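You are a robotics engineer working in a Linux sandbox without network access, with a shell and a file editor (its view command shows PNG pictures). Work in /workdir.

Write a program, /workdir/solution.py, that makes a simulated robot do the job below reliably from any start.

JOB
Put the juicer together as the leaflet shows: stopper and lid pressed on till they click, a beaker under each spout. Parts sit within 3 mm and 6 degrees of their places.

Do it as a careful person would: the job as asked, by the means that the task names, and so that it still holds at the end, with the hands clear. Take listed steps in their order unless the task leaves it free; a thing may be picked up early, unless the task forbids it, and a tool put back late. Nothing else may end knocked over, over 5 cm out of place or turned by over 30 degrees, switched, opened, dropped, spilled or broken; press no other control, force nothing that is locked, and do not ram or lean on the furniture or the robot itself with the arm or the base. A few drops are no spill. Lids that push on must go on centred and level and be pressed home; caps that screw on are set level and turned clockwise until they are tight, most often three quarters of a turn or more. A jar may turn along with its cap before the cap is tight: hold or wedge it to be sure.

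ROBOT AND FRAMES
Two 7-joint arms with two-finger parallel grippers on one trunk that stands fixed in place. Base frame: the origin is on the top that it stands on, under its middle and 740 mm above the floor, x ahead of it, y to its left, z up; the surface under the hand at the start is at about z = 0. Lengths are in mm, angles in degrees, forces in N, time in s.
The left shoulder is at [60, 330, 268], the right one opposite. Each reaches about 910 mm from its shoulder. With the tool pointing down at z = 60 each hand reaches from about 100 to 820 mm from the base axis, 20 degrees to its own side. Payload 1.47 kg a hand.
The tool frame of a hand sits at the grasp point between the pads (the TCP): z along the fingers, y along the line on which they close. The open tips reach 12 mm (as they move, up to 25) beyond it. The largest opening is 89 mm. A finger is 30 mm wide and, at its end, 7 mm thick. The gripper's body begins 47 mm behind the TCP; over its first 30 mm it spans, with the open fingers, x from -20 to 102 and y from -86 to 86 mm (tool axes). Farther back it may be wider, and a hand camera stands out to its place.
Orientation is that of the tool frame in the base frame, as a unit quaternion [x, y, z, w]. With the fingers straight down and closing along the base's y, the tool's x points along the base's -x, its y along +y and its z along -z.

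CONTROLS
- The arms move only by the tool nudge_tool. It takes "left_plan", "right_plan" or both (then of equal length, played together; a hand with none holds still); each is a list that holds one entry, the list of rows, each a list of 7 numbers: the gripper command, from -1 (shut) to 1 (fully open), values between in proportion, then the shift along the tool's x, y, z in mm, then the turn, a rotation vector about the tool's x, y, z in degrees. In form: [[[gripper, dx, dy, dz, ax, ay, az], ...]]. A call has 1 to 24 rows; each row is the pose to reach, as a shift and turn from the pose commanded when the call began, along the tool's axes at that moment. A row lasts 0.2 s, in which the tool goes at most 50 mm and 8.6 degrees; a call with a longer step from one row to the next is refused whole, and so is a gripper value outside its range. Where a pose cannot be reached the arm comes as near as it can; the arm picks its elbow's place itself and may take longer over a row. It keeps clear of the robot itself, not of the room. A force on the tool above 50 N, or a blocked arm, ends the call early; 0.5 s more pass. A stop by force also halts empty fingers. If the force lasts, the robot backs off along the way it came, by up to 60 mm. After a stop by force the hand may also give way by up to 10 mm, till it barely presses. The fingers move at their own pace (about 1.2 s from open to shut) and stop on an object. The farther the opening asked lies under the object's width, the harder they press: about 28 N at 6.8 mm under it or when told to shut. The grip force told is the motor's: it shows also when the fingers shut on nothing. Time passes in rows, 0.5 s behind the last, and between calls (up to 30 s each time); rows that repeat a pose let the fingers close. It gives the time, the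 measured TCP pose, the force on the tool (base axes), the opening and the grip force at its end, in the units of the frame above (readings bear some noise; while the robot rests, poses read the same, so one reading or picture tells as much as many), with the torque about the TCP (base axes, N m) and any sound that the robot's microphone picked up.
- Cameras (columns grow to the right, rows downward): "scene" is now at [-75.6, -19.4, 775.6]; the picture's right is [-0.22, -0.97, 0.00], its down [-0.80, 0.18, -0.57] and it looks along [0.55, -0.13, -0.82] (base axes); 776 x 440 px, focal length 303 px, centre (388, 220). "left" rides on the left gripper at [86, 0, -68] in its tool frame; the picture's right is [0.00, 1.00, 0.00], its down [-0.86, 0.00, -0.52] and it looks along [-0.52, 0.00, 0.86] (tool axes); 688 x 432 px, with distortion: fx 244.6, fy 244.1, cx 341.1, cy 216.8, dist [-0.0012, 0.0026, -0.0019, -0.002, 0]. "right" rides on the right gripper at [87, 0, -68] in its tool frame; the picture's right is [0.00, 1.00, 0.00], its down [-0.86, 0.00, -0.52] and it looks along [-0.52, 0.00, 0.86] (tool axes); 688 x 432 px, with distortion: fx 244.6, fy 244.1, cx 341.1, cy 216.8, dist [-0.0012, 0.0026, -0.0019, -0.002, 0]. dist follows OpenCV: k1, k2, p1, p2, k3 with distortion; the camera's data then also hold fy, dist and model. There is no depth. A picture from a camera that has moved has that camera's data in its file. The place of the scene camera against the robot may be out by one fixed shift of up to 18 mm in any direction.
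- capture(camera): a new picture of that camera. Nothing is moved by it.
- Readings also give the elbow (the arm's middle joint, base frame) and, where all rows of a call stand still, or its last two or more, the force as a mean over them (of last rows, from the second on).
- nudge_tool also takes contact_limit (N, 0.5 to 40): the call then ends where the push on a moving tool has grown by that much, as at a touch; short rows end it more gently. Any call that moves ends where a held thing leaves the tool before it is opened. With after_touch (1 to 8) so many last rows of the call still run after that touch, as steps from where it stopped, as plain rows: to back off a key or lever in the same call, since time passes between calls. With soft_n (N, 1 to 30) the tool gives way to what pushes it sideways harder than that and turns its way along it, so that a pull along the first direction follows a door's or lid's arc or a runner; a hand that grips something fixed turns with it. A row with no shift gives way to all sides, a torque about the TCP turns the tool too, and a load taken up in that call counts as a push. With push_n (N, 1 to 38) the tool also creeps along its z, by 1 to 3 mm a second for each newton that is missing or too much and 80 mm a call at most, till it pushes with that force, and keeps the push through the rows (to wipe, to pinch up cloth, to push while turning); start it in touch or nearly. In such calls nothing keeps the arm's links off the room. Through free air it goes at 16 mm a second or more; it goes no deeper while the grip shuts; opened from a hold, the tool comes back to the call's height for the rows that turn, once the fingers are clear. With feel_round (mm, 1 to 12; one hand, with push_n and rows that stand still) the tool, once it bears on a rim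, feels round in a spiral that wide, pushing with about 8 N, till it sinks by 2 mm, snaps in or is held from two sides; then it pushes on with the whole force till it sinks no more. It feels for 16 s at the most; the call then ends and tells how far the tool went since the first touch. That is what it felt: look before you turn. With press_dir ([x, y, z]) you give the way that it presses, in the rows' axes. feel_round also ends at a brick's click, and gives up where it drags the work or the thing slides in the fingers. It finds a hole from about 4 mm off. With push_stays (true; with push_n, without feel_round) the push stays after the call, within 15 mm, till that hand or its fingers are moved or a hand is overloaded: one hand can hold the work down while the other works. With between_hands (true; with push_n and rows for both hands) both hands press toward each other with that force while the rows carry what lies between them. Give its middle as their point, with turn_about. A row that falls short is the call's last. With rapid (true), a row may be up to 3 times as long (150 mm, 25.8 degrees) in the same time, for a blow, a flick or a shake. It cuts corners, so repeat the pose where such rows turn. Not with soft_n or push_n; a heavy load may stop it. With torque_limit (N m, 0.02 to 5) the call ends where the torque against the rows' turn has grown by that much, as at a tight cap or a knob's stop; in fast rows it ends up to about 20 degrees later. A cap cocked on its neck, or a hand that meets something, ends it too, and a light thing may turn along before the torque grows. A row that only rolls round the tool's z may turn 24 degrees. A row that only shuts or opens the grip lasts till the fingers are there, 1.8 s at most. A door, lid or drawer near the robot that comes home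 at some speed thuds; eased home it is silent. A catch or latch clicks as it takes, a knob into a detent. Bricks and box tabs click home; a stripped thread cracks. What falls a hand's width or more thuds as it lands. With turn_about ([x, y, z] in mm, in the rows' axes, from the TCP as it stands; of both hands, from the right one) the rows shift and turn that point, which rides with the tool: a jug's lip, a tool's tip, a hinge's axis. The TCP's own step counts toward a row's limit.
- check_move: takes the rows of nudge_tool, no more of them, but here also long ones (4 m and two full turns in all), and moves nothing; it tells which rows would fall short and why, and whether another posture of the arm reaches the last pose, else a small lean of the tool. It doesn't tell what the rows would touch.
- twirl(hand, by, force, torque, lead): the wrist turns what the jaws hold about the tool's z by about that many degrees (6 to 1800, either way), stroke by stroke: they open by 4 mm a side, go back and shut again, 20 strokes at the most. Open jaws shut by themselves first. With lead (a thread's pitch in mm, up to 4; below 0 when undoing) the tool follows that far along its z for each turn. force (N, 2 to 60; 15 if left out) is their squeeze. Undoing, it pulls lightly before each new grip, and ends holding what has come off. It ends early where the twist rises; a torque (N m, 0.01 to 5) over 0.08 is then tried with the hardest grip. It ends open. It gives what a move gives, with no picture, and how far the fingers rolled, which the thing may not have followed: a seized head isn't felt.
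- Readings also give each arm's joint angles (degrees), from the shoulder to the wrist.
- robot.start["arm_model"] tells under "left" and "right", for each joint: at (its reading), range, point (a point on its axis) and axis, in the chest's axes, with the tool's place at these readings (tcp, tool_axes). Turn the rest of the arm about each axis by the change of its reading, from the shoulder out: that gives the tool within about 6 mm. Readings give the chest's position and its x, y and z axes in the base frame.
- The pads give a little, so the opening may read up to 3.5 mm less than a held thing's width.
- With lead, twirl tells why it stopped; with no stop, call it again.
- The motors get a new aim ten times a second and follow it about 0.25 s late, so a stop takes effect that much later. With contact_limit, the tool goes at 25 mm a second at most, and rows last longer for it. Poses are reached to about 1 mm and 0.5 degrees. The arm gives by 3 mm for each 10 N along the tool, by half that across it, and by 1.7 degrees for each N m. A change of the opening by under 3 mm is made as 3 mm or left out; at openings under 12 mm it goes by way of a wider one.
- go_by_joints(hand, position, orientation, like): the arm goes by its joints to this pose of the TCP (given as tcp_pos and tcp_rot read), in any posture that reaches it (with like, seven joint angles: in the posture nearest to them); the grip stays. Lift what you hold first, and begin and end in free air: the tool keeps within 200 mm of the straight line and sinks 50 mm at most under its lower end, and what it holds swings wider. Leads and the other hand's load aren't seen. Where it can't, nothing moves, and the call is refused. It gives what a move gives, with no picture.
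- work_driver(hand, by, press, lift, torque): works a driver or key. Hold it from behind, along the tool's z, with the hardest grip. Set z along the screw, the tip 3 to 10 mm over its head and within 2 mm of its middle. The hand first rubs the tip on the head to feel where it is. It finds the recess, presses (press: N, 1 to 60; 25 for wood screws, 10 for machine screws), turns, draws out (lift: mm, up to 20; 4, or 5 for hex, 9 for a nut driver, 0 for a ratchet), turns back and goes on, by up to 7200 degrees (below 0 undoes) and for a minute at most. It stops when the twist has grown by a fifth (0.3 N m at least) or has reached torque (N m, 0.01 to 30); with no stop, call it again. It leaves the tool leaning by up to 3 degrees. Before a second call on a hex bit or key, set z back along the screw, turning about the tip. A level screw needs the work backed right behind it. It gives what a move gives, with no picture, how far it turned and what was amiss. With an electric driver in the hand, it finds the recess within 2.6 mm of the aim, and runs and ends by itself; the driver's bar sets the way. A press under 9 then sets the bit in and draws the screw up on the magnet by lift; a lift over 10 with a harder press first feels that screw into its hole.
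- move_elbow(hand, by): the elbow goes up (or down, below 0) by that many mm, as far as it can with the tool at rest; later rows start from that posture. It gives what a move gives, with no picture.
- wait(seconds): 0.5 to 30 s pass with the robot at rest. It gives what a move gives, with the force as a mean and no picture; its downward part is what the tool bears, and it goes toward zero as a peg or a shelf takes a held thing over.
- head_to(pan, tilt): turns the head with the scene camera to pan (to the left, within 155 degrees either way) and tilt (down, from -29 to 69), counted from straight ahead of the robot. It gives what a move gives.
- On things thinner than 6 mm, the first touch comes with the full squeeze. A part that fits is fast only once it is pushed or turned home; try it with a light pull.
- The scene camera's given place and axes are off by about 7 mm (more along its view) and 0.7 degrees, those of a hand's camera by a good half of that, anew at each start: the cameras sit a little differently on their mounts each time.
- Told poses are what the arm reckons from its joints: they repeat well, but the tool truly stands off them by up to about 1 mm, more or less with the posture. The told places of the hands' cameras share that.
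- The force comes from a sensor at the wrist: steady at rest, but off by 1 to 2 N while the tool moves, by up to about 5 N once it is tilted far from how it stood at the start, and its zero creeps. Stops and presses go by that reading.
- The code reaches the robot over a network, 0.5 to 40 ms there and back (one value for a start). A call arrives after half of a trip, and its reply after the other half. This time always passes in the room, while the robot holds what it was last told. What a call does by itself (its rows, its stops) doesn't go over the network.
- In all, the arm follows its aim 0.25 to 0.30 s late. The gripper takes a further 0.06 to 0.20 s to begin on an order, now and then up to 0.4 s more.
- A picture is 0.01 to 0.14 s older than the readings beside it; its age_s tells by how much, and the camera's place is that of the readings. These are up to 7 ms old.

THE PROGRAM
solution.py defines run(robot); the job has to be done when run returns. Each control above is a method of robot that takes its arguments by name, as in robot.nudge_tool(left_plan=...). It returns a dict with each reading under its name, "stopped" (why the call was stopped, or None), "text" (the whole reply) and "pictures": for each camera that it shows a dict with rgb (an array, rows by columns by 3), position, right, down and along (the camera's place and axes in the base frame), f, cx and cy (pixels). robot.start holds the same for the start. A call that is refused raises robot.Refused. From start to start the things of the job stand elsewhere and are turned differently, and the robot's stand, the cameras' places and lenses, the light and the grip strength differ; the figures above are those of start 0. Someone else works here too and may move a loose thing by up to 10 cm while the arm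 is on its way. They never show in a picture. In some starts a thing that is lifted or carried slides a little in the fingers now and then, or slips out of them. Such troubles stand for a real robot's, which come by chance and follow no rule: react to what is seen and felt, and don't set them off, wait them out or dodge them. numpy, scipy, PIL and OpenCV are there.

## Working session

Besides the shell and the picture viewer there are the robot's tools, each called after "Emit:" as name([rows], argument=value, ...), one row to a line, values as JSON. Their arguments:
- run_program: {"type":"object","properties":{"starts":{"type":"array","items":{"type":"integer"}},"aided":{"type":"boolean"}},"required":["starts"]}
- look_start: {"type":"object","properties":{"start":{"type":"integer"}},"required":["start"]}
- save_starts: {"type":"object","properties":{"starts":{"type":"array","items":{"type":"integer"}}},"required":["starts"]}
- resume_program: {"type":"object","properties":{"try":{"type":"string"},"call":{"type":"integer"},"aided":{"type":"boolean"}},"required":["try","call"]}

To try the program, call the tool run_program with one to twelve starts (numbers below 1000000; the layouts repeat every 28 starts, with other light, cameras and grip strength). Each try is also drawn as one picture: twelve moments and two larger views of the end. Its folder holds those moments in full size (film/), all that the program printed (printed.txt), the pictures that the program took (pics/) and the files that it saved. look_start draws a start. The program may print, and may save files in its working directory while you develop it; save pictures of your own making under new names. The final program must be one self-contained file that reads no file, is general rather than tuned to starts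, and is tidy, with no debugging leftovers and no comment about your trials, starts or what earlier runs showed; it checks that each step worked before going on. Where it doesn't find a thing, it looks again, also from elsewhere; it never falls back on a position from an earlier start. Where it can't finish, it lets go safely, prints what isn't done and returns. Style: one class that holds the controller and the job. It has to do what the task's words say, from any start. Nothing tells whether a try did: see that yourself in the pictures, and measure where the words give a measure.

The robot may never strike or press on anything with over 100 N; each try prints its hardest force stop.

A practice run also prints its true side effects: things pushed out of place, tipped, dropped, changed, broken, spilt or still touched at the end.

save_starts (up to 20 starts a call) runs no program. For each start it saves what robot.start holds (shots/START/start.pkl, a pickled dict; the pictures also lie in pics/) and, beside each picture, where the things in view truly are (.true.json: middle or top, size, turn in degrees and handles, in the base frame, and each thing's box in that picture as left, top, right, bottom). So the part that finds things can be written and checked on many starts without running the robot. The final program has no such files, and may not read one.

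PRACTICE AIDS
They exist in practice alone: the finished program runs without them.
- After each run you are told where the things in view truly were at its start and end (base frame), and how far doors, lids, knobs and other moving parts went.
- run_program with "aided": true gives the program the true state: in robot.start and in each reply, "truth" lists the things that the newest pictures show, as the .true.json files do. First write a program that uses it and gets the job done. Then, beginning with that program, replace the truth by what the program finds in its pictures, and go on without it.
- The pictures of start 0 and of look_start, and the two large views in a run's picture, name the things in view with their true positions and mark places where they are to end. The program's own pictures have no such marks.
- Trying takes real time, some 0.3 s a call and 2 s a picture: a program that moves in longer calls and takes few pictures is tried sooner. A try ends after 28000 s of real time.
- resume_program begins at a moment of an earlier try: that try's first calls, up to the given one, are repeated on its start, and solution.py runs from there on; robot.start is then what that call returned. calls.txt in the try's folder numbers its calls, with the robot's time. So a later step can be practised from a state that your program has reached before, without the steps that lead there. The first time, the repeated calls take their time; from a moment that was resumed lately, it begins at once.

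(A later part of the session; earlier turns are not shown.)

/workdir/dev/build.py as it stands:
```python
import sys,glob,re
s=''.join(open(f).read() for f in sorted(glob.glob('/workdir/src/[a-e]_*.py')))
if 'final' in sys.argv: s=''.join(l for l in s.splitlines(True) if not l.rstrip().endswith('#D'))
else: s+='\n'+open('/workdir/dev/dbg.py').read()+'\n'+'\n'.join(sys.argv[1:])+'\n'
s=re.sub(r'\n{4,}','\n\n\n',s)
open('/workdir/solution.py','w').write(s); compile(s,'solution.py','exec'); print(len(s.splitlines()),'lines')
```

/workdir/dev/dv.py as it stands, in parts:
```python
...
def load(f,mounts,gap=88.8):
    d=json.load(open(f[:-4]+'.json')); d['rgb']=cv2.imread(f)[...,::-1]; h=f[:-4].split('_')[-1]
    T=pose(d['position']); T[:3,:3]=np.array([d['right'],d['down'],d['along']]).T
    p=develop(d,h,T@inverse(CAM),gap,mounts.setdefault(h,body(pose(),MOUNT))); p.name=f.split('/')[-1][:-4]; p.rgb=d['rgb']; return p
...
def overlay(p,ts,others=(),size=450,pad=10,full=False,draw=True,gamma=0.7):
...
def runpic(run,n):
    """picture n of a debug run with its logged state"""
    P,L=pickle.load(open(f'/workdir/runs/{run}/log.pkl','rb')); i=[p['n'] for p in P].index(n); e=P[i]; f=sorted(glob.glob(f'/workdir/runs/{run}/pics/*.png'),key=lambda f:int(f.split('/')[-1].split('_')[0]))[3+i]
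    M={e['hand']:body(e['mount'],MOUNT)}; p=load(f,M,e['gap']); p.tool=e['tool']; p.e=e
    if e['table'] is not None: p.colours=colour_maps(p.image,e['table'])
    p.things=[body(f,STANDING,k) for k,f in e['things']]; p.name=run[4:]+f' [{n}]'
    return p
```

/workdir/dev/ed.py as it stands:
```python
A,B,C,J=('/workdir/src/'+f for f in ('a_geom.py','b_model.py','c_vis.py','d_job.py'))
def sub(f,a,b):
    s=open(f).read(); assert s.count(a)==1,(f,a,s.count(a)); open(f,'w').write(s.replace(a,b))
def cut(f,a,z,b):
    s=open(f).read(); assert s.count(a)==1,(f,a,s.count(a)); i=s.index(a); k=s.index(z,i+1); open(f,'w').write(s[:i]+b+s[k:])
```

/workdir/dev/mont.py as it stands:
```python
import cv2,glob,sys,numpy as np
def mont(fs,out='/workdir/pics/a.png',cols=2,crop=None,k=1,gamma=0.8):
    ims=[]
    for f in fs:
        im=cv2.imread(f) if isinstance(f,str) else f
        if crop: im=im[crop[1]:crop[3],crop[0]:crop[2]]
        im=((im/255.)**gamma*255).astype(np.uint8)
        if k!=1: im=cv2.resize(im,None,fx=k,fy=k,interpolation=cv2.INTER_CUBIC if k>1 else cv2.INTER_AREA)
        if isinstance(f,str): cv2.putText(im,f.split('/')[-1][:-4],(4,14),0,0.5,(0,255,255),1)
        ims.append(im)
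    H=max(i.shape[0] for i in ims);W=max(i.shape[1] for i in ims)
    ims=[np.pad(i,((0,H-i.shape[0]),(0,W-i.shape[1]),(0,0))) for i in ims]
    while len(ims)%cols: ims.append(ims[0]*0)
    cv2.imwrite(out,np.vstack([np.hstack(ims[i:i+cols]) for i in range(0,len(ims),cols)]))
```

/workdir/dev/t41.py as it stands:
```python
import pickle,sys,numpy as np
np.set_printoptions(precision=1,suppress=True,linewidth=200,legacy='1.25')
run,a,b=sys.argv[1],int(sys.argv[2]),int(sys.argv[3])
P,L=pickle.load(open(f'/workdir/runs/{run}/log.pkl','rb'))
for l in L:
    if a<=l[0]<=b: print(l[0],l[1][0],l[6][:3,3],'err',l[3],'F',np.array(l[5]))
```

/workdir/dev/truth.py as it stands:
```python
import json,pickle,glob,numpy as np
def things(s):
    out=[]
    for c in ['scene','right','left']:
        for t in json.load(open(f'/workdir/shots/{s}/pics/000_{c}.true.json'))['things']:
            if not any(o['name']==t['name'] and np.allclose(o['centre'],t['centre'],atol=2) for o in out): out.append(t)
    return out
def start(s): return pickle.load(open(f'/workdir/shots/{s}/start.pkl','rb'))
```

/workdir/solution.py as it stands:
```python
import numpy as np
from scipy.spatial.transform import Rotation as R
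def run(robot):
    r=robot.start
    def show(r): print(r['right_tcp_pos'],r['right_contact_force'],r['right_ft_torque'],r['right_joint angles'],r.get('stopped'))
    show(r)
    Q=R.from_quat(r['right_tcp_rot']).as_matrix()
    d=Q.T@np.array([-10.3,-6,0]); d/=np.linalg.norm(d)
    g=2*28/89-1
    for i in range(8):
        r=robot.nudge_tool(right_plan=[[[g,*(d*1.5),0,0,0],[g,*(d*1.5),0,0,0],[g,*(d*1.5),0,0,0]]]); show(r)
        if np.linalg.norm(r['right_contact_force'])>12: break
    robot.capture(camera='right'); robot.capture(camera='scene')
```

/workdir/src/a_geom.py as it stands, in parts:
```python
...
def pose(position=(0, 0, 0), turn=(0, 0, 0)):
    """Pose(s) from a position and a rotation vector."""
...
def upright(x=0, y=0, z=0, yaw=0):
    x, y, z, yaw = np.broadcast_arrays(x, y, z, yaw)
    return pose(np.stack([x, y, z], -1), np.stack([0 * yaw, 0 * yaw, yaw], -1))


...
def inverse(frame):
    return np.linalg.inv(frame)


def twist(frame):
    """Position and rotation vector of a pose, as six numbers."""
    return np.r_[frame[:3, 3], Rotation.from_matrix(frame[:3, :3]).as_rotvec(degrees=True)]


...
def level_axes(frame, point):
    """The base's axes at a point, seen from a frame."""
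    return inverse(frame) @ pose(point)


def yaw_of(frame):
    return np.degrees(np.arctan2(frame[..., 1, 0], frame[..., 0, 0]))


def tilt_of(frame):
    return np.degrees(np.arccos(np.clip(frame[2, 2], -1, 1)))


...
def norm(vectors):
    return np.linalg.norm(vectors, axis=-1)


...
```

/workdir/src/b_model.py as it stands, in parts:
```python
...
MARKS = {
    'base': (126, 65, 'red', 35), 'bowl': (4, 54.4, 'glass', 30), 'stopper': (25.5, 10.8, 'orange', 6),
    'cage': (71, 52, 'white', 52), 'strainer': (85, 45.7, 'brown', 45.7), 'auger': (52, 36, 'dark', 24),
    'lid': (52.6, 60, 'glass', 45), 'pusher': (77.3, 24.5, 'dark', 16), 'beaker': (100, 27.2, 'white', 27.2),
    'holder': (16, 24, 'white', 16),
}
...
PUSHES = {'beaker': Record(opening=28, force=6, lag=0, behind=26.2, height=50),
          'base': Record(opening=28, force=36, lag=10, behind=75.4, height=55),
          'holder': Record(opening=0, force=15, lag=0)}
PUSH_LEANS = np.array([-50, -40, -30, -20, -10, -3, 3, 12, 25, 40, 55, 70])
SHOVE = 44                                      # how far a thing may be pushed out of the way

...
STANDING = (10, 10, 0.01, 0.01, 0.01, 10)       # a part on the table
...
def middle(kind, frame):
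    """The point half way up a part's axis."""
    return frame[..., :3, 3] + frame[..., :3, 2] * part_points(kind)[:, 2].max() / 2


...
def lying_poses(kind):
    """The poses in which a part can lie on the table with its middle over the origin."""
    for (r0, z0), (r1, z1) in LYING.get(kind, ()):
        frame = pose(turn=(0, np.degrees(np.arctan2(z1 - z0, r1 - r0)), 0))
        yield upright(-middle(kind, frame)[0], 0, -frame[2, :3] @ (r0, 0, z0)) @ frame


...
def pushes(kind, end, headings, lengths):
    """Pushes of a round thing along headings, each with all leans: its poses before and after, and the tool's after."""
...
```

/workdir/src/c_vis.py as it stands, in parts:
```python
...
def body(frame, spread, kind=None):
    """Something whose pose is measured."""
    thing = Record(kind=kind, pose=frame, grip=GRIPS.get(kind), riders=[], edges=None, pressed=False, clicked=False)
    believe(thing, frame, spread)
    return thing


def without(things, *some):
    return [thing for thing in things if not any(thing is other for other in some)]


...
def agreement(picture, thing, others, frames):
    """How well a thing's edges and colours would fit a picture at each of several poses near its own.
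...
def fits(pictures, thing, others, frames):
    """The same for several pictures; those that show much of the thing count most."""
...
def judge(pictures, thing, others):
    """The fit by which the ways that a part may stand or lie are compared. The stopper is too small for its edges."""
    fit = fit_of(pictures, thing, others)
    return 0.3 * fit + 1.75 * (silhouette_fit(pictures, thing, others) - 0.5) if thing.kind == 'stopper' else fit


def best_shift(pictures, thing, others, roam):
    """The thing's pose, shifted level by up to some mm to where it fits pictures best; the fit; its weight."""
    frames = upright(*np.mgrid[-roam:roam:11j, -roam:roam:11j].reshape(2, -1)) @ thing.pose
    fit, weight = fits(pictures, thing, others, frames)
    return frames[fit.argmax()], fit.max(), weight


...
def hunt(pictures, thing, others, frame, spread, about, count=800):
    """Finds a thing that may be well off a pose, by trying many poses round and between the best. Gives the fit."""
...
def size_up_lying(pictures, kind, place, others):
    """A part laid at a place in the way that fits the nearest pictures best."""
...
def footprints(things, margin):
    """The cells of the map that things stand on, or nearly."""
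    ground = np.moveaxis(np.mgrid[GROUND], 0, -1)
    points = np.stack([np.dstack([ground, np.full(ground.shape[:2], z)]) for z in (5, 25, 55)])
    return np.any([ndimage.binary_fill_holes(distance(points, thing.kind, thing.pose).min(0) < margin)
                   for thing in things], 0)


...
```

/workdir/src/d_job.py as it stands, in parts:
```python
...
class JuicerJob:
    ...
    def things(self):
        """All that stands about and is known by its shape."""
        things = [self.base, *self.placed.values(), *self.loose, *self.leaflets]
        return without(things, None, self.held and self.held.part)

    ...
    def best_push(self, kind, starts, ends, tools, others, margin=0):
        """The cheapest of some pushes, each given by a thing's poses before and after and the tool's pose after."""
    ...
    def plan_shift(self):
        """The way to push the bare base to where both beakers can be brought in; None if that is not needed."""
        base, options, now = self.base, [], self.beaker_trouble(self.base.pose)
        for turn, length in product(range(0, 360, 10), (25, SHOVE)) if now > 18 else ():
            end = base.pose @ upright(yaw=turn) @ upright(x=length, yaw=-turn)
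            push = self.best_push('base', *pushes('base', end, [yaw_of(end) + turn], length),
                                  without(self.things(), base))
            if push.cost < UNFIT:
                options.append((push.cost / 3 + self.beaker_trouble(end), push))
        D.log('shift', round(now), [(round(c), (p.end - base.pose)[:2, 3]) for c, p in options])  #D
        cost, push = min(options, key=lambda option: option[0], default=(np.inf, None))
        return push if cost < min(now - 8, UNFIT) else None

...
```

```bash
cd /workdir && cat src/c_vis.py | sed -n 330,570p
```

```text
            rows, index = levers(thing.pose, world, pulls), slot[id(thing)]
            if cameras:
                rows = np.hstack([rows, np.tile(-levers(camera, world, pulls), 2)])
                index = np.r_[index, slot[id(picture.mount)], slot[id(picture.jitter)]]
            weighted = rows.T * weight / (1 + (3 * error / reach) ** 2)
            normal[np.ix_(index, index)] += weighted @ rows
            push[index] -= weighted @ error
        doubt = inverse(normal)
        for thing, step in zip(moving, (doubt @ push).reshape(-1, 2, 3)):
            put(thing, thing.pose @ pose(*step))
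    return {key: inverse(doubt[np.ix_(index, index)]) for key, index in slot.items()}


def refine(sightings, others=(), reaches=(3, 2, 1.5), cameras=False):
    """Fits things to pictures, given as (picture, thing). What is learnt about the cameras is kept."""
    for reach in reaches:
        pairs = [(picture, thing, match(picture, thing, others, reach)) for picture, thing in sightings]
        certainty = adjust(pairs, reach, cameras)
    for picture, _ in sightings if cameras else ():
        picture.mount.prior, picture.mount.certainty = picture.mount.pose, certainty[id(picture.mount)]


def hunt(pictures, thing, others, frame, spread, about, count=800):
    """Finds a thing that may be well off a pose, by trying many poses round and between the best. Gives the fit."""
    random, moves = np.random.default_rng(0), np.zeros((1, 6))
    put(thing, frame)
    for scale in (1.3, 0.5, 0.25, 0.12, 0.06, 0.03):
        first, second = moves[random.integers(len(moves), size=(2, count))]
        tried = first + (second - first) * random.normal(0, 0.7, (count, 1))
        moves = np.vstack([moves, tried + random.normal(0, scale, (count, 6)) * spread])
        frames = frame @ about @ pose(moves[:, :3], moves[:, 3:]) @ inverse(about)
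        order = np.argsort(-fits(pictures, thing, others, frames)[0] + 0.004 * ((moves / spread) ** 2).sum(1))
        moves = moves[order[:30]]
        put(thing, frames[order[0]])
    believe(thing, thing.pose, np.multiply(spread, 0.5), about)
    refine([(picture, thing) for picture in pictures], others, (2, 1.5))
    return fit_of(pictures, thing, others)


def turn_by_tab(pictures, thing):
    """Turns a lid till its red tab is where pictures show it."""
    if thing.kind == 'lid':
        frames = thing.pose @ upright(y=-14) @ upright(yaw=np.arange(-12, 12.1, 0.2)) @ upright(y=14)
        tab = carry(frames, np.mgrid[-4.5:4.5:7j, 68:74:3j, 22:23].reshape(3, -1).T)
        red = np.mean([sample(picture.colours['red'], project(picture, camera_of(picture), tab)).mean(1)
                       for picture in pictures], 0)
        if red.max() > 0.5 / len(pictures):
            put(thing, frames[int(np.median(np.flatnonzero(red > 0.9 * red.max())))])
            thing.prior = thing.pose


def set_true(pictures):
    """Finds how a camera sits on its hand from the open fingers in its pictures."""
    still = Record(**vars(pictures[0]))
    still.image = np.median([picture.image for picture in pictures], 0).astype(np.float32)
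    still.field, still.jitter = edge_field(still.image, 6), body(pose(), [0.001] * 6)
    fingers = body(still.tool, FINGERS, 'fingers')
    shifts = pose(np.mgrid[-12:12:25j, -12:12:25j, -16:16:17j].reshape(3, -1).T)
    fit, _ = agreement(still, fingers, [], still.told @ inverse(shifts) @ inverse(still.told) @ still.tool)
    still.mount.pose = shifts[fit.argmax()]
    refine([(still, fingers)], reaches=(4, 3, 2), cameras=True)


# ---------------------------------------------------------------- finding parts

def mark_map(picture, kind, xs, ys):
    """On a level grid: how much a picture shows the mark of a part, and what that counts for."""
    height, radius, colour, spot = MARKS[kind]
    step, camera = xs[1] - xs[0], camera_of(picture)
    grid = np.stack(np.broadcast_arrays(xs[:, None], ys, float(height)), -1)
    pixels = project(picture, camera, grid)
    free = sample(picture.free, pixels)
    field = edge_field(sample(picture.image, pixels), 2.5) * free[..., None]
    span = int(radius / step) + 4
    across, along = np.mgrid[-span:span + 1, -span:span + 1] * step
    angle = 2 * np.arctan2(across, along)

    def round_about(values, ring, factor=1):
        kernel = np.exp(-((np.hypot(across, along) - ring) / step) ** 2)
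        return cv2.filter2D(values, -1, kernel * factor / kernel.sum(), borderType=cv2.BORDER_CONSTANT)

    seen = round_about(free, radius)
    edges = round_about(field[..., 0], radius, np.cos(angle)) + round_about(field[..., 1], radius, np.sin(angle))
    tint = round_about(sample(picture.colours[colour], pixels) * free, spot) / np.maximum(round_about(free, spot), 0.5)
    nearness = np.minimum(400 / norm(grid - camera[:3, 3]), 1.3)
    return np.maximum(edges, 0) / np.maximum(seen, 0.5) * tint, np.maximum(2 * seen - 1, 0) * nearness ** 4


def spot(pictures, kind, area, count):
    """The likeliest places of a part in an area (x from, to, y from, to)."""
    xs, ys = np.arange(area[0], area[1], 2.0), np.arange(area[2], area[3], 2.0)
    total, weight = np.zeros((2, len(xs), len(ys)))
    for picture in pictures:
        near = abs(ys - picture.told[1, 3]) < 560
        if near.sum() > 20:
            score, counts = mark_map(picture, kind, xs, ys[near])
            total[:, near] += counts * cv2.GaussianBlur(cv2.dilate(score, np.ones((3, 3))), (0, 0), 1)
            weight[:, near] += counts
    score = total / (weight + 0.25)
    peaks = np.argwhere((score == ndimage.maximum_filter(score, 15)) & (score > max(0.03, 0.25 * score.max())))
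    return [(xs[i], ys[j]) for i, j in sorted(peaks, key=lambda peak: -score[tuple(peak)])[:count]]


def size_up(pictures, kind, x, y, others):
    """A part stood at a place and turned to fit the best pictures of it, with its fit and those sightings."""
    thing = body(upright(x, y), STANDING, kind)
    near = [picture for picture in pictures if norm(picture.told[:3, 3] - [x, y, 0]) < 720]
    tried = [(picture, *best_shift([picture], thing, others, 7)) for picture in near]
    tried = [(picture, body(frame, STANDING, kind), weight) for picture, frame, _, weight in tried if weight > 25]
    tried.sort(key=lambda entry: -entry[2])
    yaw, thing.fit, thing.views = 0, 0, []
    if kind in PERIOD and tried:
        turns = [(*turn_fits(picture, view, others), weight) for picture, view, weight in tried[:4]]
        yaw = turns[0][0][sum(weight * fit for _, fit, weight in turns).argmax()]
    total = 1e-6
    for picture, view, _ in tried:
        view.pose = view.prior @ upright(yaw=yaw)
        view.pose, fit, weight = best_shift([picture], view, others, 3)
        thing.views.append((picture, view, fit))
        thing.fit, total = thing.fit + fit * weight ** 2, total + weight ** 2
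    thing.fit /= total
    believe(thing, upright(x, y, 0, yaw), STANDING)
    return thing


def settle(things, others, cameras):
    """Fits newly spotted things to all the pictures in which they showed well, and judges each anew."""
    good = [(picture, thing, view) for thing in things for picture, view, fit in thing.views if fit >= 0.6 * thing.fit]
    if good:
        pairs = [(picture, thing, match(picture, view, without(others, thing), 2)) for picture, thing, view in good]
        adjust(pairs, 15, cameras)
        adjust(pairs, 4, cameras)
        refine([(picture, thing) for picture, thing, _ in good], others, (2, 1.5), cameras)
    for thing in things:
        thing.fit = judge([picture for picture, _, _ in thing.views], thing, others)


def size_up_holder(pictures, place, others):
    pictures = [picture for picture in pictures if norm(picture.told[:2, 3] - place) < 600]
    thing = body(upright(*place), STANDING, 'holder')
    thing.fit = hunt(pictures, thing, others, thing.pose, (6, 6, 0.01, 0.01, 0.01, 25), pose(), 300)
    return thing


def sheet_fit(pictures, frames, inset):
    """For leaflets standing at some poses: how much whiter it is some mm inside their edges than outside."""
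    rims = [np.vstack([streak((0, step - 210, step), (0, 210 - step, step), 12)]
                      + [streak((0, side * (210 - step), 20), (0, side * (210 - step), 280), 8) for side in (-1, 1)])
            for step in (inset, -inset)]
    rims = [carry(frames.reshape(-1, 4, 4) @ LEANING, rim) for rim in rims]
    total, seen = 0, 1
    for picture in pictures:
        inner, outer = (project(picture, camera_of(picture), rim) for rim in rims)
        free, white = sample(picture.free, inner) * sample(picture.free, outer), picture.colours['white']
        total, seen = total + (free * (sample(white, inner) - sample(white, outer))).sum(1), seen + free.sum(1)
    return (total / seen).reshape(frames.shape[:-2])


def find_leaflets(pictures):
    """The sheets that lean at the back of the table."""
    frames, leaflets = upright(*np.mgrid[400:620:8, -800:800:8]), []
    fit = sheet_fit(pictures, frames, 8)
    for frame in frames[1:][((fit == ndimage.maximum_filter(fit, 60)) & (fit > 0.25))[1:]]:
        for inset in (5, 3, 2):
            near = frame @ upright(*inset * np.mgrid[-2:2:9j, -2:2:9j, 0:1, -0.6:0.6:7j].reshape(4, -1))
            frame = near[sheet_fit(pictures, near, inset).argmax()]
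        leaflets.append(body(frame @ LEANING, KNOWN, 'leaflet'))
    return leaflets


def strays(pictures, kind, heights, things):
    """Places where the map has bare table but all pictures show something of a part's size, the likeliest first."""
    radius, colour = MARKS[kind][1:3]
    ground = np.moveaxis(np.mgrid[tuple(slice(axis.start, axis.stop, 5) for axis in GROUND)], 0, -1)
    views, covered, tinted = 0, 0, 0
    for picture in pictures:
        camera = camera_of(picture)
        pixels = project(picture, camera, np.dstack([ground, np.full(ground.shape[:2], min(radius, 30))]))
        seen = (sample(picture.free, pixels) > 0.9) & (norm(ground - camera[:2, 3]) < 1.6 * camera[2, 3])
        views, covered = views + seen, covered + seen * (1 - sample(picture.colours['table'], pixels))
        tinted = tinted + seen * sample(picture.colours[colour], pixels)
    bare = np.kron((heights == 0) & ~footprints(things, 3), np.ones((2, 2))) * (views >= 2)
    filled = bare * np.clip(3 * covered / np.maximum(views, 1) - 2, 0, 1)
    inner, outer, tint = (ndimage.gaussian_filter(values, radius / share) for values, share in (
        (filled, 8), (filled, 4), (filled * tinted / np.maximum(views, 1), 8)))
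    score = (inner - outer) * (0.4 + tint)
    peaks = np.argwhere((score == ndimage.maximum_filter(score, 9)) & (score > max(0.01, 0.2 * score.max())))
    return [ground[tuple(peak)] for peak in sorted(peaks, key=lambda peak: -score[tuple(peak)])]


def size_up_lying(pictures, kind, place, others):
    """A part laid at a place in the way that fits the nearest pictures best."""
    pictures = sorted(pictures, key=lambda picture: norm(picture.told[:2, 3] - place))[:4]
    tried = []
    for rest in lying_poses(kind):
        for yaw in range(0, 360 if tilt_of(rest) < 170 else 1, 8):
            thing = body(upright(*place, 0, yaw) @ rest, STANDING, kind)
            thing.pose, thing.fit, thing.weight = best_shift(pictures, thing, others, min(MARKS[kind][1] / 1.5, 15))
            tried.append(thing)
    tried = sorted(tried, key=lambda thing: -thing.fit)[:6]
    for thing in tried:
        about = level_axes(thing.pose, middle(kind, thing.pose))
        hunt(pictures, thing, others, thing.pose, np.multiply(STANDING, 0.4), about, 150)
        thing.fit = judge(pictures, thing, others) * min(thing.weight / 50, 1)
    return max(tried, key=lambda thing: thing.fit)


def footprints(things, margin):
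    """The cells of the map that things stand on, or nearly."""
    ground = np.moveaxis(np.mgrid[GROUND], 0, -1)
    points = np.stack([np.dstack([ground, np.full(ground.shape[:2], z)]) for z in (5, 25, 55)])
    return np.any([ndimage.binary_fill_holes(distance(points, thing.kind, thing.pose).min(0) < margin)
                   for thing in things], 0)


def carve(heights, picture):
    """Lowers a map of how high things may stand to where a camera saw the bare table past them."""
    grid, camera = np.moveaxis(np.mgrid[GROUND], 0, -1), camera_of(picture)
    bare = cv2.erode(cv2.medianBlur(picture.colours['table'], 3) & picture.free, np.ones((3, 3)))
    for z in range(0, CLUTTER_TOP, 10):
        near = norm(grid - camera[:2, 3]) < 1.6 * (camera[2, 3] - z)
        pixels = project(picture, camera, np.dstack([grid, np.full(heights.shape, z)]))
        heights[near & (heights > z) & (sample(bare, pixels) > 0.5)] = z


def clutter_room(heights):
    """The distance from the clutter on a map, on a grid of 10 mm; below zero inside."""
    tops = ndimage.grey_dilation(ndimage.median_filter(heights, 3), 3)
    free = np.arange(0, 400, 10) > np.where(tops > 0, np.minimum(tops + 20, CLUTTER_TOP), -1)[..., None]
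    inside = np.maximum(ndimage.distance_transform_edt(~free) - 1, 0)
    return (10 * (ndimage.distance_transform_edt(free) - inside)).astype(np.float32)
```

```bash
cd /workdir/dev && export OMP_NUM_THREADS=1; (python3 t8.py 7 0 1 2 3 4 5 6 8 9 10 11 12 13 > /tmp/t8a.txt 2>&1 &) ; timeout 560 python3 t8.py 14 15 16 17 18 19 20 21 22 23 24 25 26 27 > /tmp/t8b.txt 2>&1; cat /tmp/t8a.txt /tmp/t8b.txt
```

```text
7 R T247 bowl:r9/0 stop:r18/-30 cage:r9/0 stra:r7/0 auge:r1/-15 lid:r9/0 push:r1/0 beak:XXXXr220/-60 beak:r11/-30 34s
0 R SHOVEr9[-40.   0.] T132 SHIFTr3[ 10. -43.] T3 bowl:r1/-15 stop:r5/0 cage:r7/0 stra:r7/0 auge:r1/-15 lid:r0/0 push:r1/0 beak:r1/-15>PUSHr3 beak:r6/-30 67s
1 R T3 bowl:r1/-15 stop:r7/0 cage:l10/0 stra:r9/0 auge:r1/-15 lid:r0/0 push:r1/0 beak:r5/-30 beak:r5/-30 21s
2 R T341 SHIFTr44[ 42. -12.] T28 bowl:r1/-15 stop:r5/0 cage:r7/0 stra:r7/0 auge:r0/0 lid:r0/0 push:r1/0 beak:r5/-30 beak:r0/-15>PUSHr29 56s
3 R T9 bowl:r1/-15 stop:r13/0 cage:r7/0 stra:r7/0 auge:l3/-15 lid:r2/0 push:r1/0 beak:r5/-30 beak:r2/-30>PUSHr12 24s
4 R T3 bowl:r0/0 stop:r8/-15 cage:r7/0 stra:r7/0 auge:r1/-15 lid:r0/0 push:r1/0 beak:r3/-30>PUSHr5 beak:r5/-30 25s
5 R T6 bowl:r0/0 stop:r5/0 cage:r7/0 stra:r7/0 auge:l3/-15 lid:r4/-30 push:r1/-15 beak:l4/-30>PUSHl5 beak:l5/-30 24s
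6 R T3 bowl:r0/0 stop:r7/0 cage:r7/0 stra:r7/0 auge:l3/-15 lid:r3/0 push:l3/0 beak:l5/-30 beak:r4/-30>PUSHr4 25s
8 R T107 SHIFTr3[43.  8.] T9 bowl:r0/0 stop:r5/0 cage:r8/0 stra:l9/0 auge:l0/0 lid:r2/0 push:l9/-30 beak:l5/-30 beak:l1/-15>PUSHl8 49s
9 R T3 bowl:r0/0 stop:r11/-30 cage:r7/0 stra:r7/0 auge:r2/-15 lid:r0/-15 push:r1/-15 beak:r5/-30 beak:r6/-30 20s
10 R T6 bowl:r0/0 stop:r5/0 cage:r7/0 stra:r7/0 auge:r1/15 lid:r0/0 push:l4/-15 beak:l2/-30>PUSHl3 beak:l5/-30 28s
11 R T6 bowl:r0/0 stop:r5/0 cage:r7/0 stra:l9/0 auge:l1/15 lid:r2/0 push:l3/-15 beak:l15/45 beak:r7/-30 27s
14 R T3 bowl:r0/0 stop:r8/-15 cage:l13/0 stra:r9/0 auge:r0/0 lid:r0/0 push:r1/0 beak:r2/-30>PUSHr3 beak:r5/-30 24s
15 R T3 bowl:r1/-15 stop:r5/0 cage:r7/0 stra:r7/0 auge:l4/-15 lid:r3/0 push:r2/-15 beak:r0/-15>PUSHr3 beak:r5/-30 28s
16 R T3 bowl:r0/0 stop:r6/0 cage:r8/0 stra:r7/0 auge:r0/0 lid:r0/0 push:r1/0 beak:r5/-30 beak:r5/-30 21s
17 R T3 bowl:r0/0 stop:r5/0 cage:r7/0 stra:r7/0 auge:r0/0 lid:r0/-15 push:r1/-15 beak:r7/-30 beak:r5/-30 23s
18 R T3 bowl:r1/-15 stop:r5/0 cage:r7/0 stra:r7/0 auge:r2/-15 lid:r1/-15 push:r1/-15 beak:r2/30>PUSHr3 beak:r5/-30 36s
19 R T3 bowl:r1/-15 stop:r5/0 cage:r7/0 stra:r7/0 auge:l3/-15 lid:r2/0 push:r1/-15 beak:r5/-30 beak:r16/-30 29s
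20 R T3 bowl:r1/-15 stop:l7/0 cage:l7/0 stra:l7/0 auge:l1/-15 lid:r2/0 push:r1/-15 beak:PUSHr4 beak:r5/-30 26s
21 R T3 bowl:r1/0 stop:r5/0 cage:r7/0 stra:r7/0 auge:r1/-15 lid:r0/0 push:r1/-15 beak:r5/-30 beak:r9/-45 28s
22 R SHOVEr10[-40.   0.] T7 EARLY stopper6[340. -20.] bowl:r0/0 stop:r5/0 cage:r7/0 stra:r7/0 auge:r0/0 lid:r1/0 push:r1/0 beak:r11/-30 beak:r12/-30 20s
23 R T239 SHIFTl20[39. 21.] T6 bowl:r0/0 stop:r5/0 cage:r7/0 stra:r7/0 auge:r10/-30 lid:r1/-15 push:r1/-15 beak:r1/-15>PUSHr6 beak:r5/-30 65s
24 R T3 bowl:r0/0 stop:r8/-15 cage:r7/0 stra:r7/0 auge:r1/-15 lid:r0/0 push:r1/0 beak:r5/-30 beak:r1/-15>PUSHr4 26s
25 R T6 EARLY stopper13[ 380. -100.] bowl:r1/0 stop:r8/-15 cage:r7/0 stra:r7/0 auge:l4/-15 lid:r2/0 push:l3/0 beak:r7/-30 beak:l8/-30 18s
26 R T6 bowl:r0/0 stop:r5/0 cage:r10/0 stra:r7/0 auge:l2/0 lid:l0/0 push:l1/0 beak:l5/-30 beak:l8/-45 19s
27 R T29 SHIFTr4[-29.  33.] T3 bowl:r0/0 stop:r8/-15 cage:r7/0 stra:r7/0 auge:r0/0 lid:r0/0 push:r1/0 beak:r5/-30 beak:r1/-15>PUSHr6 52s
```

```bash
cd /workdir && for d in runs/*start*; do n=${d##*start}; if [ $((n%28)) -eq 7 ]; then echo $d; grep -E "shift|   base|sits beaker|TROUBLE" $d/dbg.txt 2>/dev/null | cut -c1-160 | tail -8; cat $d/printed.txt | tail -2; fi; done; cd dev; python3 t8.py 7 -v | head -8 | cut -c1-1500
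```

```text
runs/009_start35
56.97308707237244
runs/016_start63
[412]    base [ 199.3 -489.5] 125.91
[463]    base [ 199.9 -489.8] 125.85
[500] sits beaker 2 [ 11.1 -72.2  -0. ] tilt 0.0 turn 24.2
[521] sits beaker 2 [-3.  -4.3  0. ] tilt 0.0 turn 98.8
[521] TROUBLE no hand can bring the beaker to its place
[564] TROUBLE no hand can bring the beaker to its place
[597] TROUBLE the left arm did not get there: None
[641] TROUBLE no hand can bring the beaker to its place
beaker: no hand can bring the beaker to its place
ABORT too many troubles
runs/018_start63
[327] TROUBLE no hand can bring the beaker to its place
[366] TROUBLE no hand can bring the beaker to its place
[412] TROUBLE no hand can bring the beaker to its place
[470] TROUBLE no hand can bring the beaker to its place
[517] TROUBLE no hand can bring the beaker to its place
[572] TROUBLE no hand can bring the beaker to its place
[651] TROUBLE no hand can bring the beaker to its place
[699] TROUBLE no hand can bring the beaker to its place
beaker: no hand can bring the beaker to its place
ABORT too many troubles
runs/020_start147
[358]    base [ 198.  -488.8] 126.03
[358] TROUBLE no hand can bring the beaker to its place
[366] TROUBLE no hand can bring the beaker to its place
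[372] TROUBLE no hand can bring the beaker to its place
[378] TROUBLE no hand can bring the beaker to its place
[384] TROUBLE no hand can bring the beaker to its place
[390] TROUBLE no hand can bring the beaker to its place
[396] TROUBLE no hand can bring the beaker to its place
beaker: no hand can bring the beaker to its place
ABORT too many troubles
runs/023_start175
[123] TROUBLE no hand can bring the stopper to its place
[162] TROUBLE no hand can bring the stopper to its place
[193] TROUBLE no hand can bring the stopper to its place
[201] TROUBLE no hand can bring the stopper to its place
[209] TROUBLE no hand can bring the stopper to its place
[217] TROUBLE no hand can bring the stopper to its place
[225] TROUBLE no hand can bring the stopper to its place
[252] TROUBLE no hand can bring the stopper to its place
stopper: no hand can bring the stopper to its place
ABORT too many troubles
runs/025_start203
[558] TROUBLE no hand can bring the beaker to its place
[580] TROUBLE no hand can bring the beaker to its place
[602] TROUBLE no hand can bring the beaker to its place
[624] TROUBLE no hand can bring the beaker to its place
[646] TROUBLE no hand can bring the beaker to its place
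[670] TROUBLE no hand can bring the beaker to its place
[692] TROUBLE no hand can bring the beaker to its place
[714] TROUBLE no hand can bring the beaker to its place
beaker: no hand can bring the beaker to its place
ABORT too many troubles
runs/026_start203
[205.6, -329.1, 59.3] [5.5, -0.5, 1.2] [-0.02, 0.04, 0.09] [14.8, -8.6, 0.3, 161.2, -10.9, 66.5, -7.3] None
[205.1, -329.5, 59.6] [6.8, -0.8, -1.2] [0.02, 0.0, 0.14] [14.8, -9.0, 0.3, 161.5, -10.9, 66.5, -7.4] None
       shift 247 [(467, array([-15.,  20.])), (757, array([-26.,  36.])), (470, array([-18.,  17.])), (769, array([-32.,  31.])), (470, array([-21.,  14.])), (765, array([-36.,  25.])), (456, array([-23.,  10.])), (712, array([-40.,  18.])), (431, array([-24.,   6.])), (620, array([-43.,  11.])), (397, array([-25.,   2.])), (520, array([-44.,   3.])), (191, array([10., 23.])), (182, array([18., 40.])), (315, array([ 6., 24.])), (246, array([11., 43.])), (350, array([ 2., 25.])), (412, array([ 3., 44.])), (388, array([-3., 25.])), (498, array([-5., 44.])), (423, array([-7., 24.])), (595, array([-12.,  42.])), (451, array([-11.,  22.])), (690, array([-19.,  40.]))]
       plan bowl taking [  9. 315.] setting [  0. 312.]
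         -> right 8.6 lean 0 True
       plan stopper taking [  2. 308.] setting [ 11. 223.]
         -> right 18.1 lean -30 True
       plan cage taking [1. 2.] setting [  7. 313.]
         -> right 8.5 lean 0 True
       plan strainer taking [0. 8.] setting [  7. 315.]Exception ignored on flushing sys.stdout:
BrokenPipeError: [Errno 32] Broken pipe
```

```bash
cd /workdir && PYTHONPATH=dev python3 - <<'E'
from ed import *
sub(B,"'base': Record(opening=28, force=36, lag=10, behind=75.4, height=55),","'base': Record(opening=18, force=36, lag=10, behind=76.1, height=55),")
sub(B,"SHOVE = 44   ","RIB = 12.5                                      # how far the rib under the tower stands out from the base\nSHOVE = 44   ")
sub(J,"""            push = self.best_push('base', *pushes('base', end, [yaw_of(end) + turn], length),
                                  without(self.things(), base))
""","""            starts, ends, tools = pushes('base', end, [yaw_of(end) + turn], length)
            tools = end @ upright(y=RIB * (turn == 270)) @ inverse(end) @ tools
            push = self.best_push('base', starts, ends, tools, without(self.things(), base))
""")
E
cd dev; export OMP_NUM_THREADS=1; python3 t8.py 7 -v > /tmp/o.txt; head -1 /tmp/o.txt | cut -c1-1500; tail -12 /tmp/o.txt | cut -c1-300; python3 t41.py 025_start203 38 45
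```

```text
       shift 247 [(467, array([-15.,  20.])), (757, array([-26.,  36.])), (470, array([-18.,  17.])), (769, array([-32.,  31.])), (470, array([-21.,  14.])), (765, array([-36.,  25.])), (456, array([-23.,  10.])), (712, array([-40.,  18.])), (431, array([-24.,   6.])), (620, array([-43.,  11.])), (397, array([-25.,   2.])), (520, array([-44.,   3.])), (131, array([20., 15.])), (12, array([36., 26.])), (191, array([10., 23.])), (182, array([18., 40.])), (315, array([ 6., 24.])), (246, array([11., 43.])), (350, array([ 2., 25.])), (412, array([ 3., 44.])), (388, array([-3., 25.])), (498, array([-5., 44.])), (423, array([-7., 24.])), (595, array([-12.,  42.])), (451, array([-11.,  22.])), (690, array([-19.,  40.]))]
         -> right 0.5 lean -15 True
       plan lid taking [  9. 317.] setting [0. 4.]
         -> right 8.9 lean 0 True
       plan pusher taking [0. 2.] setting [1. 6.]
         -> right 0.8 lean 0 True
       plan beaker taking [0. 2.] setting [216. 216.]
         push starts [(12, 216), (13, 8), (14, 1), (15, 214), (16, 10), (16, 1), (17, 209), (17, 1)]
         -> right 2.0 lean -30 False
       plan beaker taking [  7. 318.] setting [  4. 307.]
         -> right 10.8 lean -30 True
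7 R T247 SHIFTr28[36. 26.] T3 bowl:r9/0 stop:r17/-30 cage:r9/0 stra:r7/0 auge:r1/-15 lid:r9/0 push:r1/0 beak:r2/-30>PUSHr4 beak:r11/-30 49s
  MB 154
40 r [ 151.9 -592.3  144.6] err [ 0.   0.   0.6 -0.3  0.1 -0.2] F [ 0.1 -0.9  0. ]
41 r [ 151.8 -592.3   64.2] err [-0.1  0.   0.2 -0.2  0.  -0.1] F [ 0.2 -0.6  0. ]
42 r [ 177.2 -540.5   68.4] err [ -2.4 -10.3   4.4  -1.1  -0.1  -0.3] F [ -7.9 -14.6   5.8]
43 r [ 151.3 -592.5   64.1] err [-0.6 -0.2  0.1  0.1 -0.1 -0.2] F [ 0.2 -0.4  0. ]
44 r [ 151.3 -592.7  144.2] err [-0.6 -0.4  0.2  0.   0.  -0.2] F [ 0.3 -0.4 -0.1]
45 r [ 151.4 -592.7  143.9] err [-0.5 -0.4 -0.1  0.1  0.1 -0. ] F [ 0.4 -0.4  0. ]
```

```bash
cd /workdir/dev && cat > t62.py <<'E'
from dv import *
run='025_start203'
P,L=pickle.load(open(f'/workdir/runs/{run}/log.pkl','rb'))
ns=[p['n'] for p in P if 486<p['n']<=507]; print(ns)
ps=[runpic(run,n) for n in ns]
others=[t for t in ps[0].things if not(t.kind=='beaker' and t.pose[1,3]>-400)]
t=size_up_lying(ps,'beaker',np.array([113.5,-611.8]),others); print(t.fit,t.weight,twist(t.pose),[agreement(p,t,others,t.pose[None]) for p in ps])
ims=[overlay(p,[t],others,size=688,full=True) for p in ps]
cv2.imwrite('/workdir/pics/a.png',np.vstack([np.hstack(ims[:2]),np.hstack([ims[2],ims[2]*0])]))
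E
python3 t62.py
```

```text
[495, 497, 507]
0.9759540613094192 105.49842195643248 [ 159.43 -651.06   25.59 -110.64   26.14  114.01] [(array([0.]), 0), (array([0.98]), np.float64(26.216295626837617)), (array([0.]), 0)]
```

View /workdir/pics/a.png

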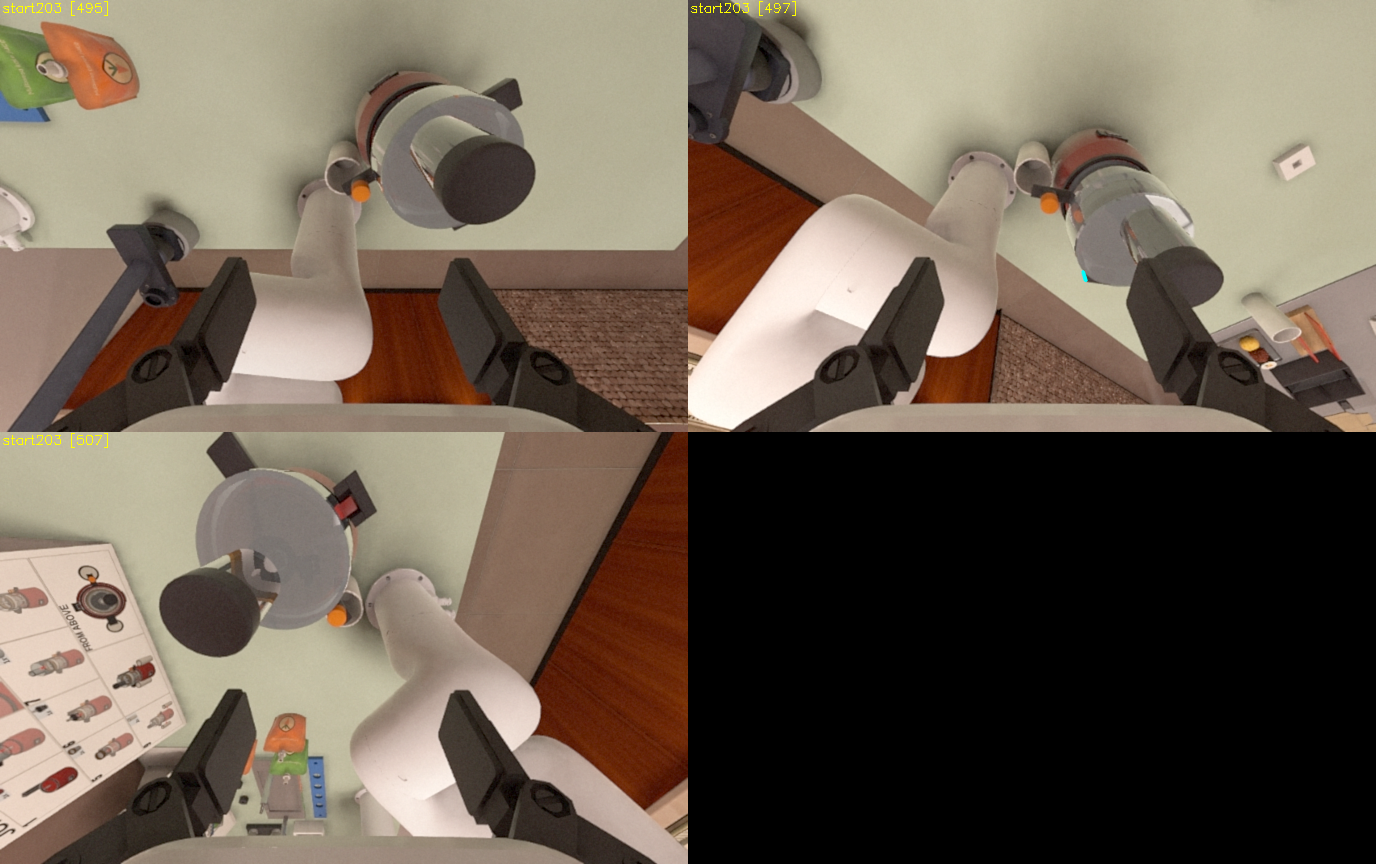

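```bash
cd /workdir && PYTHONPATH=dev python3 - <<'E'
from ed import *
cut(C,"def size_up_lying(","def footprints(",'''def size_up_lying(pictures, kind, place, others):
    """A part laid at a place in the way that fits the nearest pictures best, and of which they show enough."""
    pictures = sorted(pictures, key=lambda picture: norm(picture.told[:2, 3] - place))[:4]
    tried, radius = [], MARKS[kind][1]
    for rest in lying_poses(kind):
        for yaw in range(0, 360 if tilt_of(rest) < 170 else 1, 8):
            thing = body(upright(*place, 0, yaw) @ rest, STANDING, kind)
            thing.pose, fit, weight = best_shift(pictures, thing, others, min(radius / 1.5, 15))
            thing.fit = fit * min(weight / radius / 4.5, 1)
            tried.append(thing)
    tried = sorted(tried, key=lambda thing: -thing.fit)[:6]
    for thing in tried:
        about = level_axes(thing.pose, middle(kind, thing.pose))
        hunt(pictures, thing, others, thing.pose, np.multiply(STANDING, 0.4), about, 150)
        _, weight = fits(pictures, thing, others, thing.pose[None])
        thing.fit = judge(pictures, thing, others) * min(weight / radius / 4.5, 1)
    return max(tried, key=lambda thing: thing.fit)


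''')
E
cat dev/ed.py; grep -n "def footprints" -B3 -A2 src/c_vis.py; cd dev; cat t51.py | head -40; export OMP_NUM_THREADS=1; timeout 500 python3 t51.py 2>&1 | tail -40
```

```text
A,B,C,J=('/workdir/src/'+f for f in ('a_geom.py','b_model.py','c_vis.py','d_job.py'))
def sub(f,a,b):
    s=open(f).read(); assert s.count(a)==1,(f,a,s.count(a)); open(f,'w').write(s.replace(a,b))
def cut(f,a,z,b):
    s=open(f).read(); assert s.count(a)==1,(f,a,s.count(a)); i=s.index(a); k=s.index(z,i+1); open(f,'w').write(s[:i]+b+s[k:])
536-    return max(tried, key=lambda thing: thing.fit)
537-
538-
539:def footprints(things, margin):
540-    """The cells of the map that things stand on, or nearly."""
541-    ground = np.moveaxis(np.mgrid[GROUND], 0, -1)
from t40 import *
def views(run,n,k=3):
    P,L=pickle.load(open(f'/workdir/runs/{run}/log.pkl','rb')); return [p['n'] for p in P if p['n']<=n][-k:]
CASES2=[(r,views(r,n),k,at) for r,n,k,at in (('024_start178',88,'stopper',(371,-87)),('024_start178',326,'stopper',(131,276)),('024_start173',98,'stopper',(518,-15)),('024_start181',100,'stopper',(308,-241)),('024_start181',140,'stopper',(238,-81)),('023_start175',123,'stopper',(541,-474)),('024_start184',89,'stopper',(652,-246)),
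 ('024_start184',325,'auger',(197,-50)),('024_start171',239,'auger',(198,217)),('024_start181',340,'auger',(328,250)),('024_start173',510,'beaker',(437,194)),('024_start184',591,'beaker',(278,198)),('024_start173',354,'pusher',(398,243)),('024_start192',187,'strainer',(366,15)))]
def parts(ps,t,others):
    out=[]
    for p in ps:
        f,w=agreement(p,t,others,t.pose[None]); s=SHAPES[t.kind].spots; SHAPES[t.kind].spots=[]; e,_=agreement(p,t,others,t.pose[None]); SHAPES[t.kind].spots=s; out.append(f'{f[0]:.2f}/{e[0]:.2f}/{w:.0f}')
    return ' '.join(out)
if __name__=='__main__':
    ims=[]
    for run,ns,kind,at in [CASES2[i] for i in map(int,sys.argv[1:])]:
        j,ps,part,others=case(run,ns,kind,at)
        a=size_up(ps,kind,*at,others); settle([a],others,False); b=size_up_lying(ps,kind,at,others); print(run,kind,show(a),parts(ps,a,others),'|',show(b),parts(ps,b,others))
        ims+=[overlay(p,[t],size=200,pad=8) for t in (b,a) for p in ps]
    mont(ims,cols=6)
Traceback (most recent call last):
  File "/workdir/dev/t51.py", line 17, in <module>
    mont(ims,cols=6)
    ~~~~^^^^^^^^^^^^
  File "/workdir/dev/mont.py", line 11, in mont
    H=max(i.shape[0] for i in ims);W=max(i.shape[1] for i in ims)
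ValueError: max() iterable argument is empty
```

```bash
cd /workdir/dev; export OMP_NUM_THREADS=1; timeout 550 python3 t51.py 0 1 2 3 4 5 6 7 8 9 10 11 12 13 2>&1 | cut -c1-220; python3 t62.py; cd ..; python3 dev/build.py "MAXFAIL=12"
```

```text
024_start178 stopper 0.46@[373.7 -83.6  13. ]t0y96 0.40/0.44/82 0.33/0.38/82 0.70/0.72/84 | 0.80@[371.3 -87.   10.9]t90y44 0.47/0.47/108 0.41/0.41/104 0.61/0.61/94
024_start178 stopper 0.70@[135.3 274.2  13. ]t0y-125 0.72/0.72/64 0.63/0.68/62 0.68/0.68/64 | 0.81@[131.2 275.9  10.9]t90y-14 0.60/0.60/71 0.53/0.53/75 0.56/0.56/71
024_start173 stopper 0.56@[516.7 -17.3  13. ]t0y-164 0.51/0.53/85 0.46/0.48/86 0.52/0.54/83 | 0.81@[518.2 -14.9  10.9]t90y-109 0.64/0.64/98 0.49/0.49/100 0.59/0.59/113
024_start181 stopper 0.51@[ 308. -238.   13.]t0y12 0.52/0.55/84 0.51/0.57/63 0.45/0.49/80 | 0.80@[ 307.7 -241.5   10.9]t90y88 0.52/0.52/98 0.52/0.52/73 0.49/0.49/109
024_start181 stopper 0.47@[240.2 -78.1  13. ]t0y66 0.40/0.41/79 0.34/0.38/81 0.64/0.67/82 | 0.85@[237.8 -81.1  10.9]t90y45 0.55/0.55/106 0.44/0.44/102 0.65/0.65/91
023_start175 stopper 0.49@[ 540.1 -471.5   13. ]t0y141 0.35/0.43/81 0.26/0.32/90 0.88/0.93/93 | 0.89@[ 541.8 -473.8   12.5]t180y-71 0.67/0.67/107 0.62/0.62/137 0.71/0.71/147
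024_start184 stopper 1.01@[ 652.  -245.8   13. ]t0y-171 0.88/0.91/83 0.88/0.91/83 0.87/0.89/83 | 0.56@[ 653.8 -241.8   12.5]t180y-94 0.69/0.69/129 0.24/0.24/132 0.68/0.68/126
024_start184 auger 0.08@[202.2 -56.7  49. ]t0y35 -0.01/-0.01/326 0.14/0.18/293 0.17/0.17/225 | 0.46@[196.7 -50.   35.4]t75y105 0.51/0.51/320 0.41/0.41/297 0.46/0.46/274
024_start171 auger 0.13@[193.6 209.   49. ]t0y-93 0.13/0.16/297 0.05/0.06/310 0.27/0.28/219 | 0.53@[198.5 217.7  35.4]t75y59 0.53/0.53/313 0.50/0.50/305 0.55/0.55/269
024_start181 auger 0.58@[328.4 250.2  49. ]t0y164 0.01/0.01/176 0.56/0.63/175 0.69/0.69/407 | 0.39@[340.2 243.6  32.1]t121y-16 0.01/0.01/121 0.22/0.22/120 0.44/0.44/390
024_start173 beaker 0.05@[436.4 203.7  50. ]t0y-72 -0.04/-0.07/435 -0.04/-0.06/431 0.22/0.31/458 | 0.56@[437.5 194.3  27.1]t88y-94 0.48/0.48/372 0.58/0.58/368 0.64/0.64/283
024_start184 beaker 0.08@[275.5 203.6  50. ]t0y102 0.12/0.18/291 0.09/0.16/318 0.06/0.09/427 | 0.71@[278.6 198.5  27.1]t88y-4 0.69/0.69/198 0.75/0.75/189 0.70/0.70/232
024_start173 pusher 0.05@[398.4 240.6  39. ]t0y45 0.03/0.03/253 0.10/0.13/263 0.02/0.02/261 | 0.62@[398.  242.7  22.3]t84y-30 0.70/0.70/285 0.58/0.58/279 0.57/0.57/268
024_start192 strainer 0.10@[358.4  15.   42.5]t0y180 0.16/0.29/863 0.06/0.13/808 0.06/0.11/840 | 0.69@[365.5  14.7  40.6]t76y101 0.55/0.55/595 0.84/0.84/492 0.71/0.71/710
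[495, 497, 507]
2197 linesTraceback (most recent call last):
  File "/workdir/dev/t62.py", line 7, in <module>
    t=size_up_lying(ps,'beaker',np.array([113.5,-611.8]),others); print(t.fit,t.weight,twist(t.pose),[agreement(p,t,others,t.pose[None]) for p in ps])
                                                                              ^^^^^^^^
AttributeError: 'types.SimpleNamespace' object has no attribute 'weight'
```

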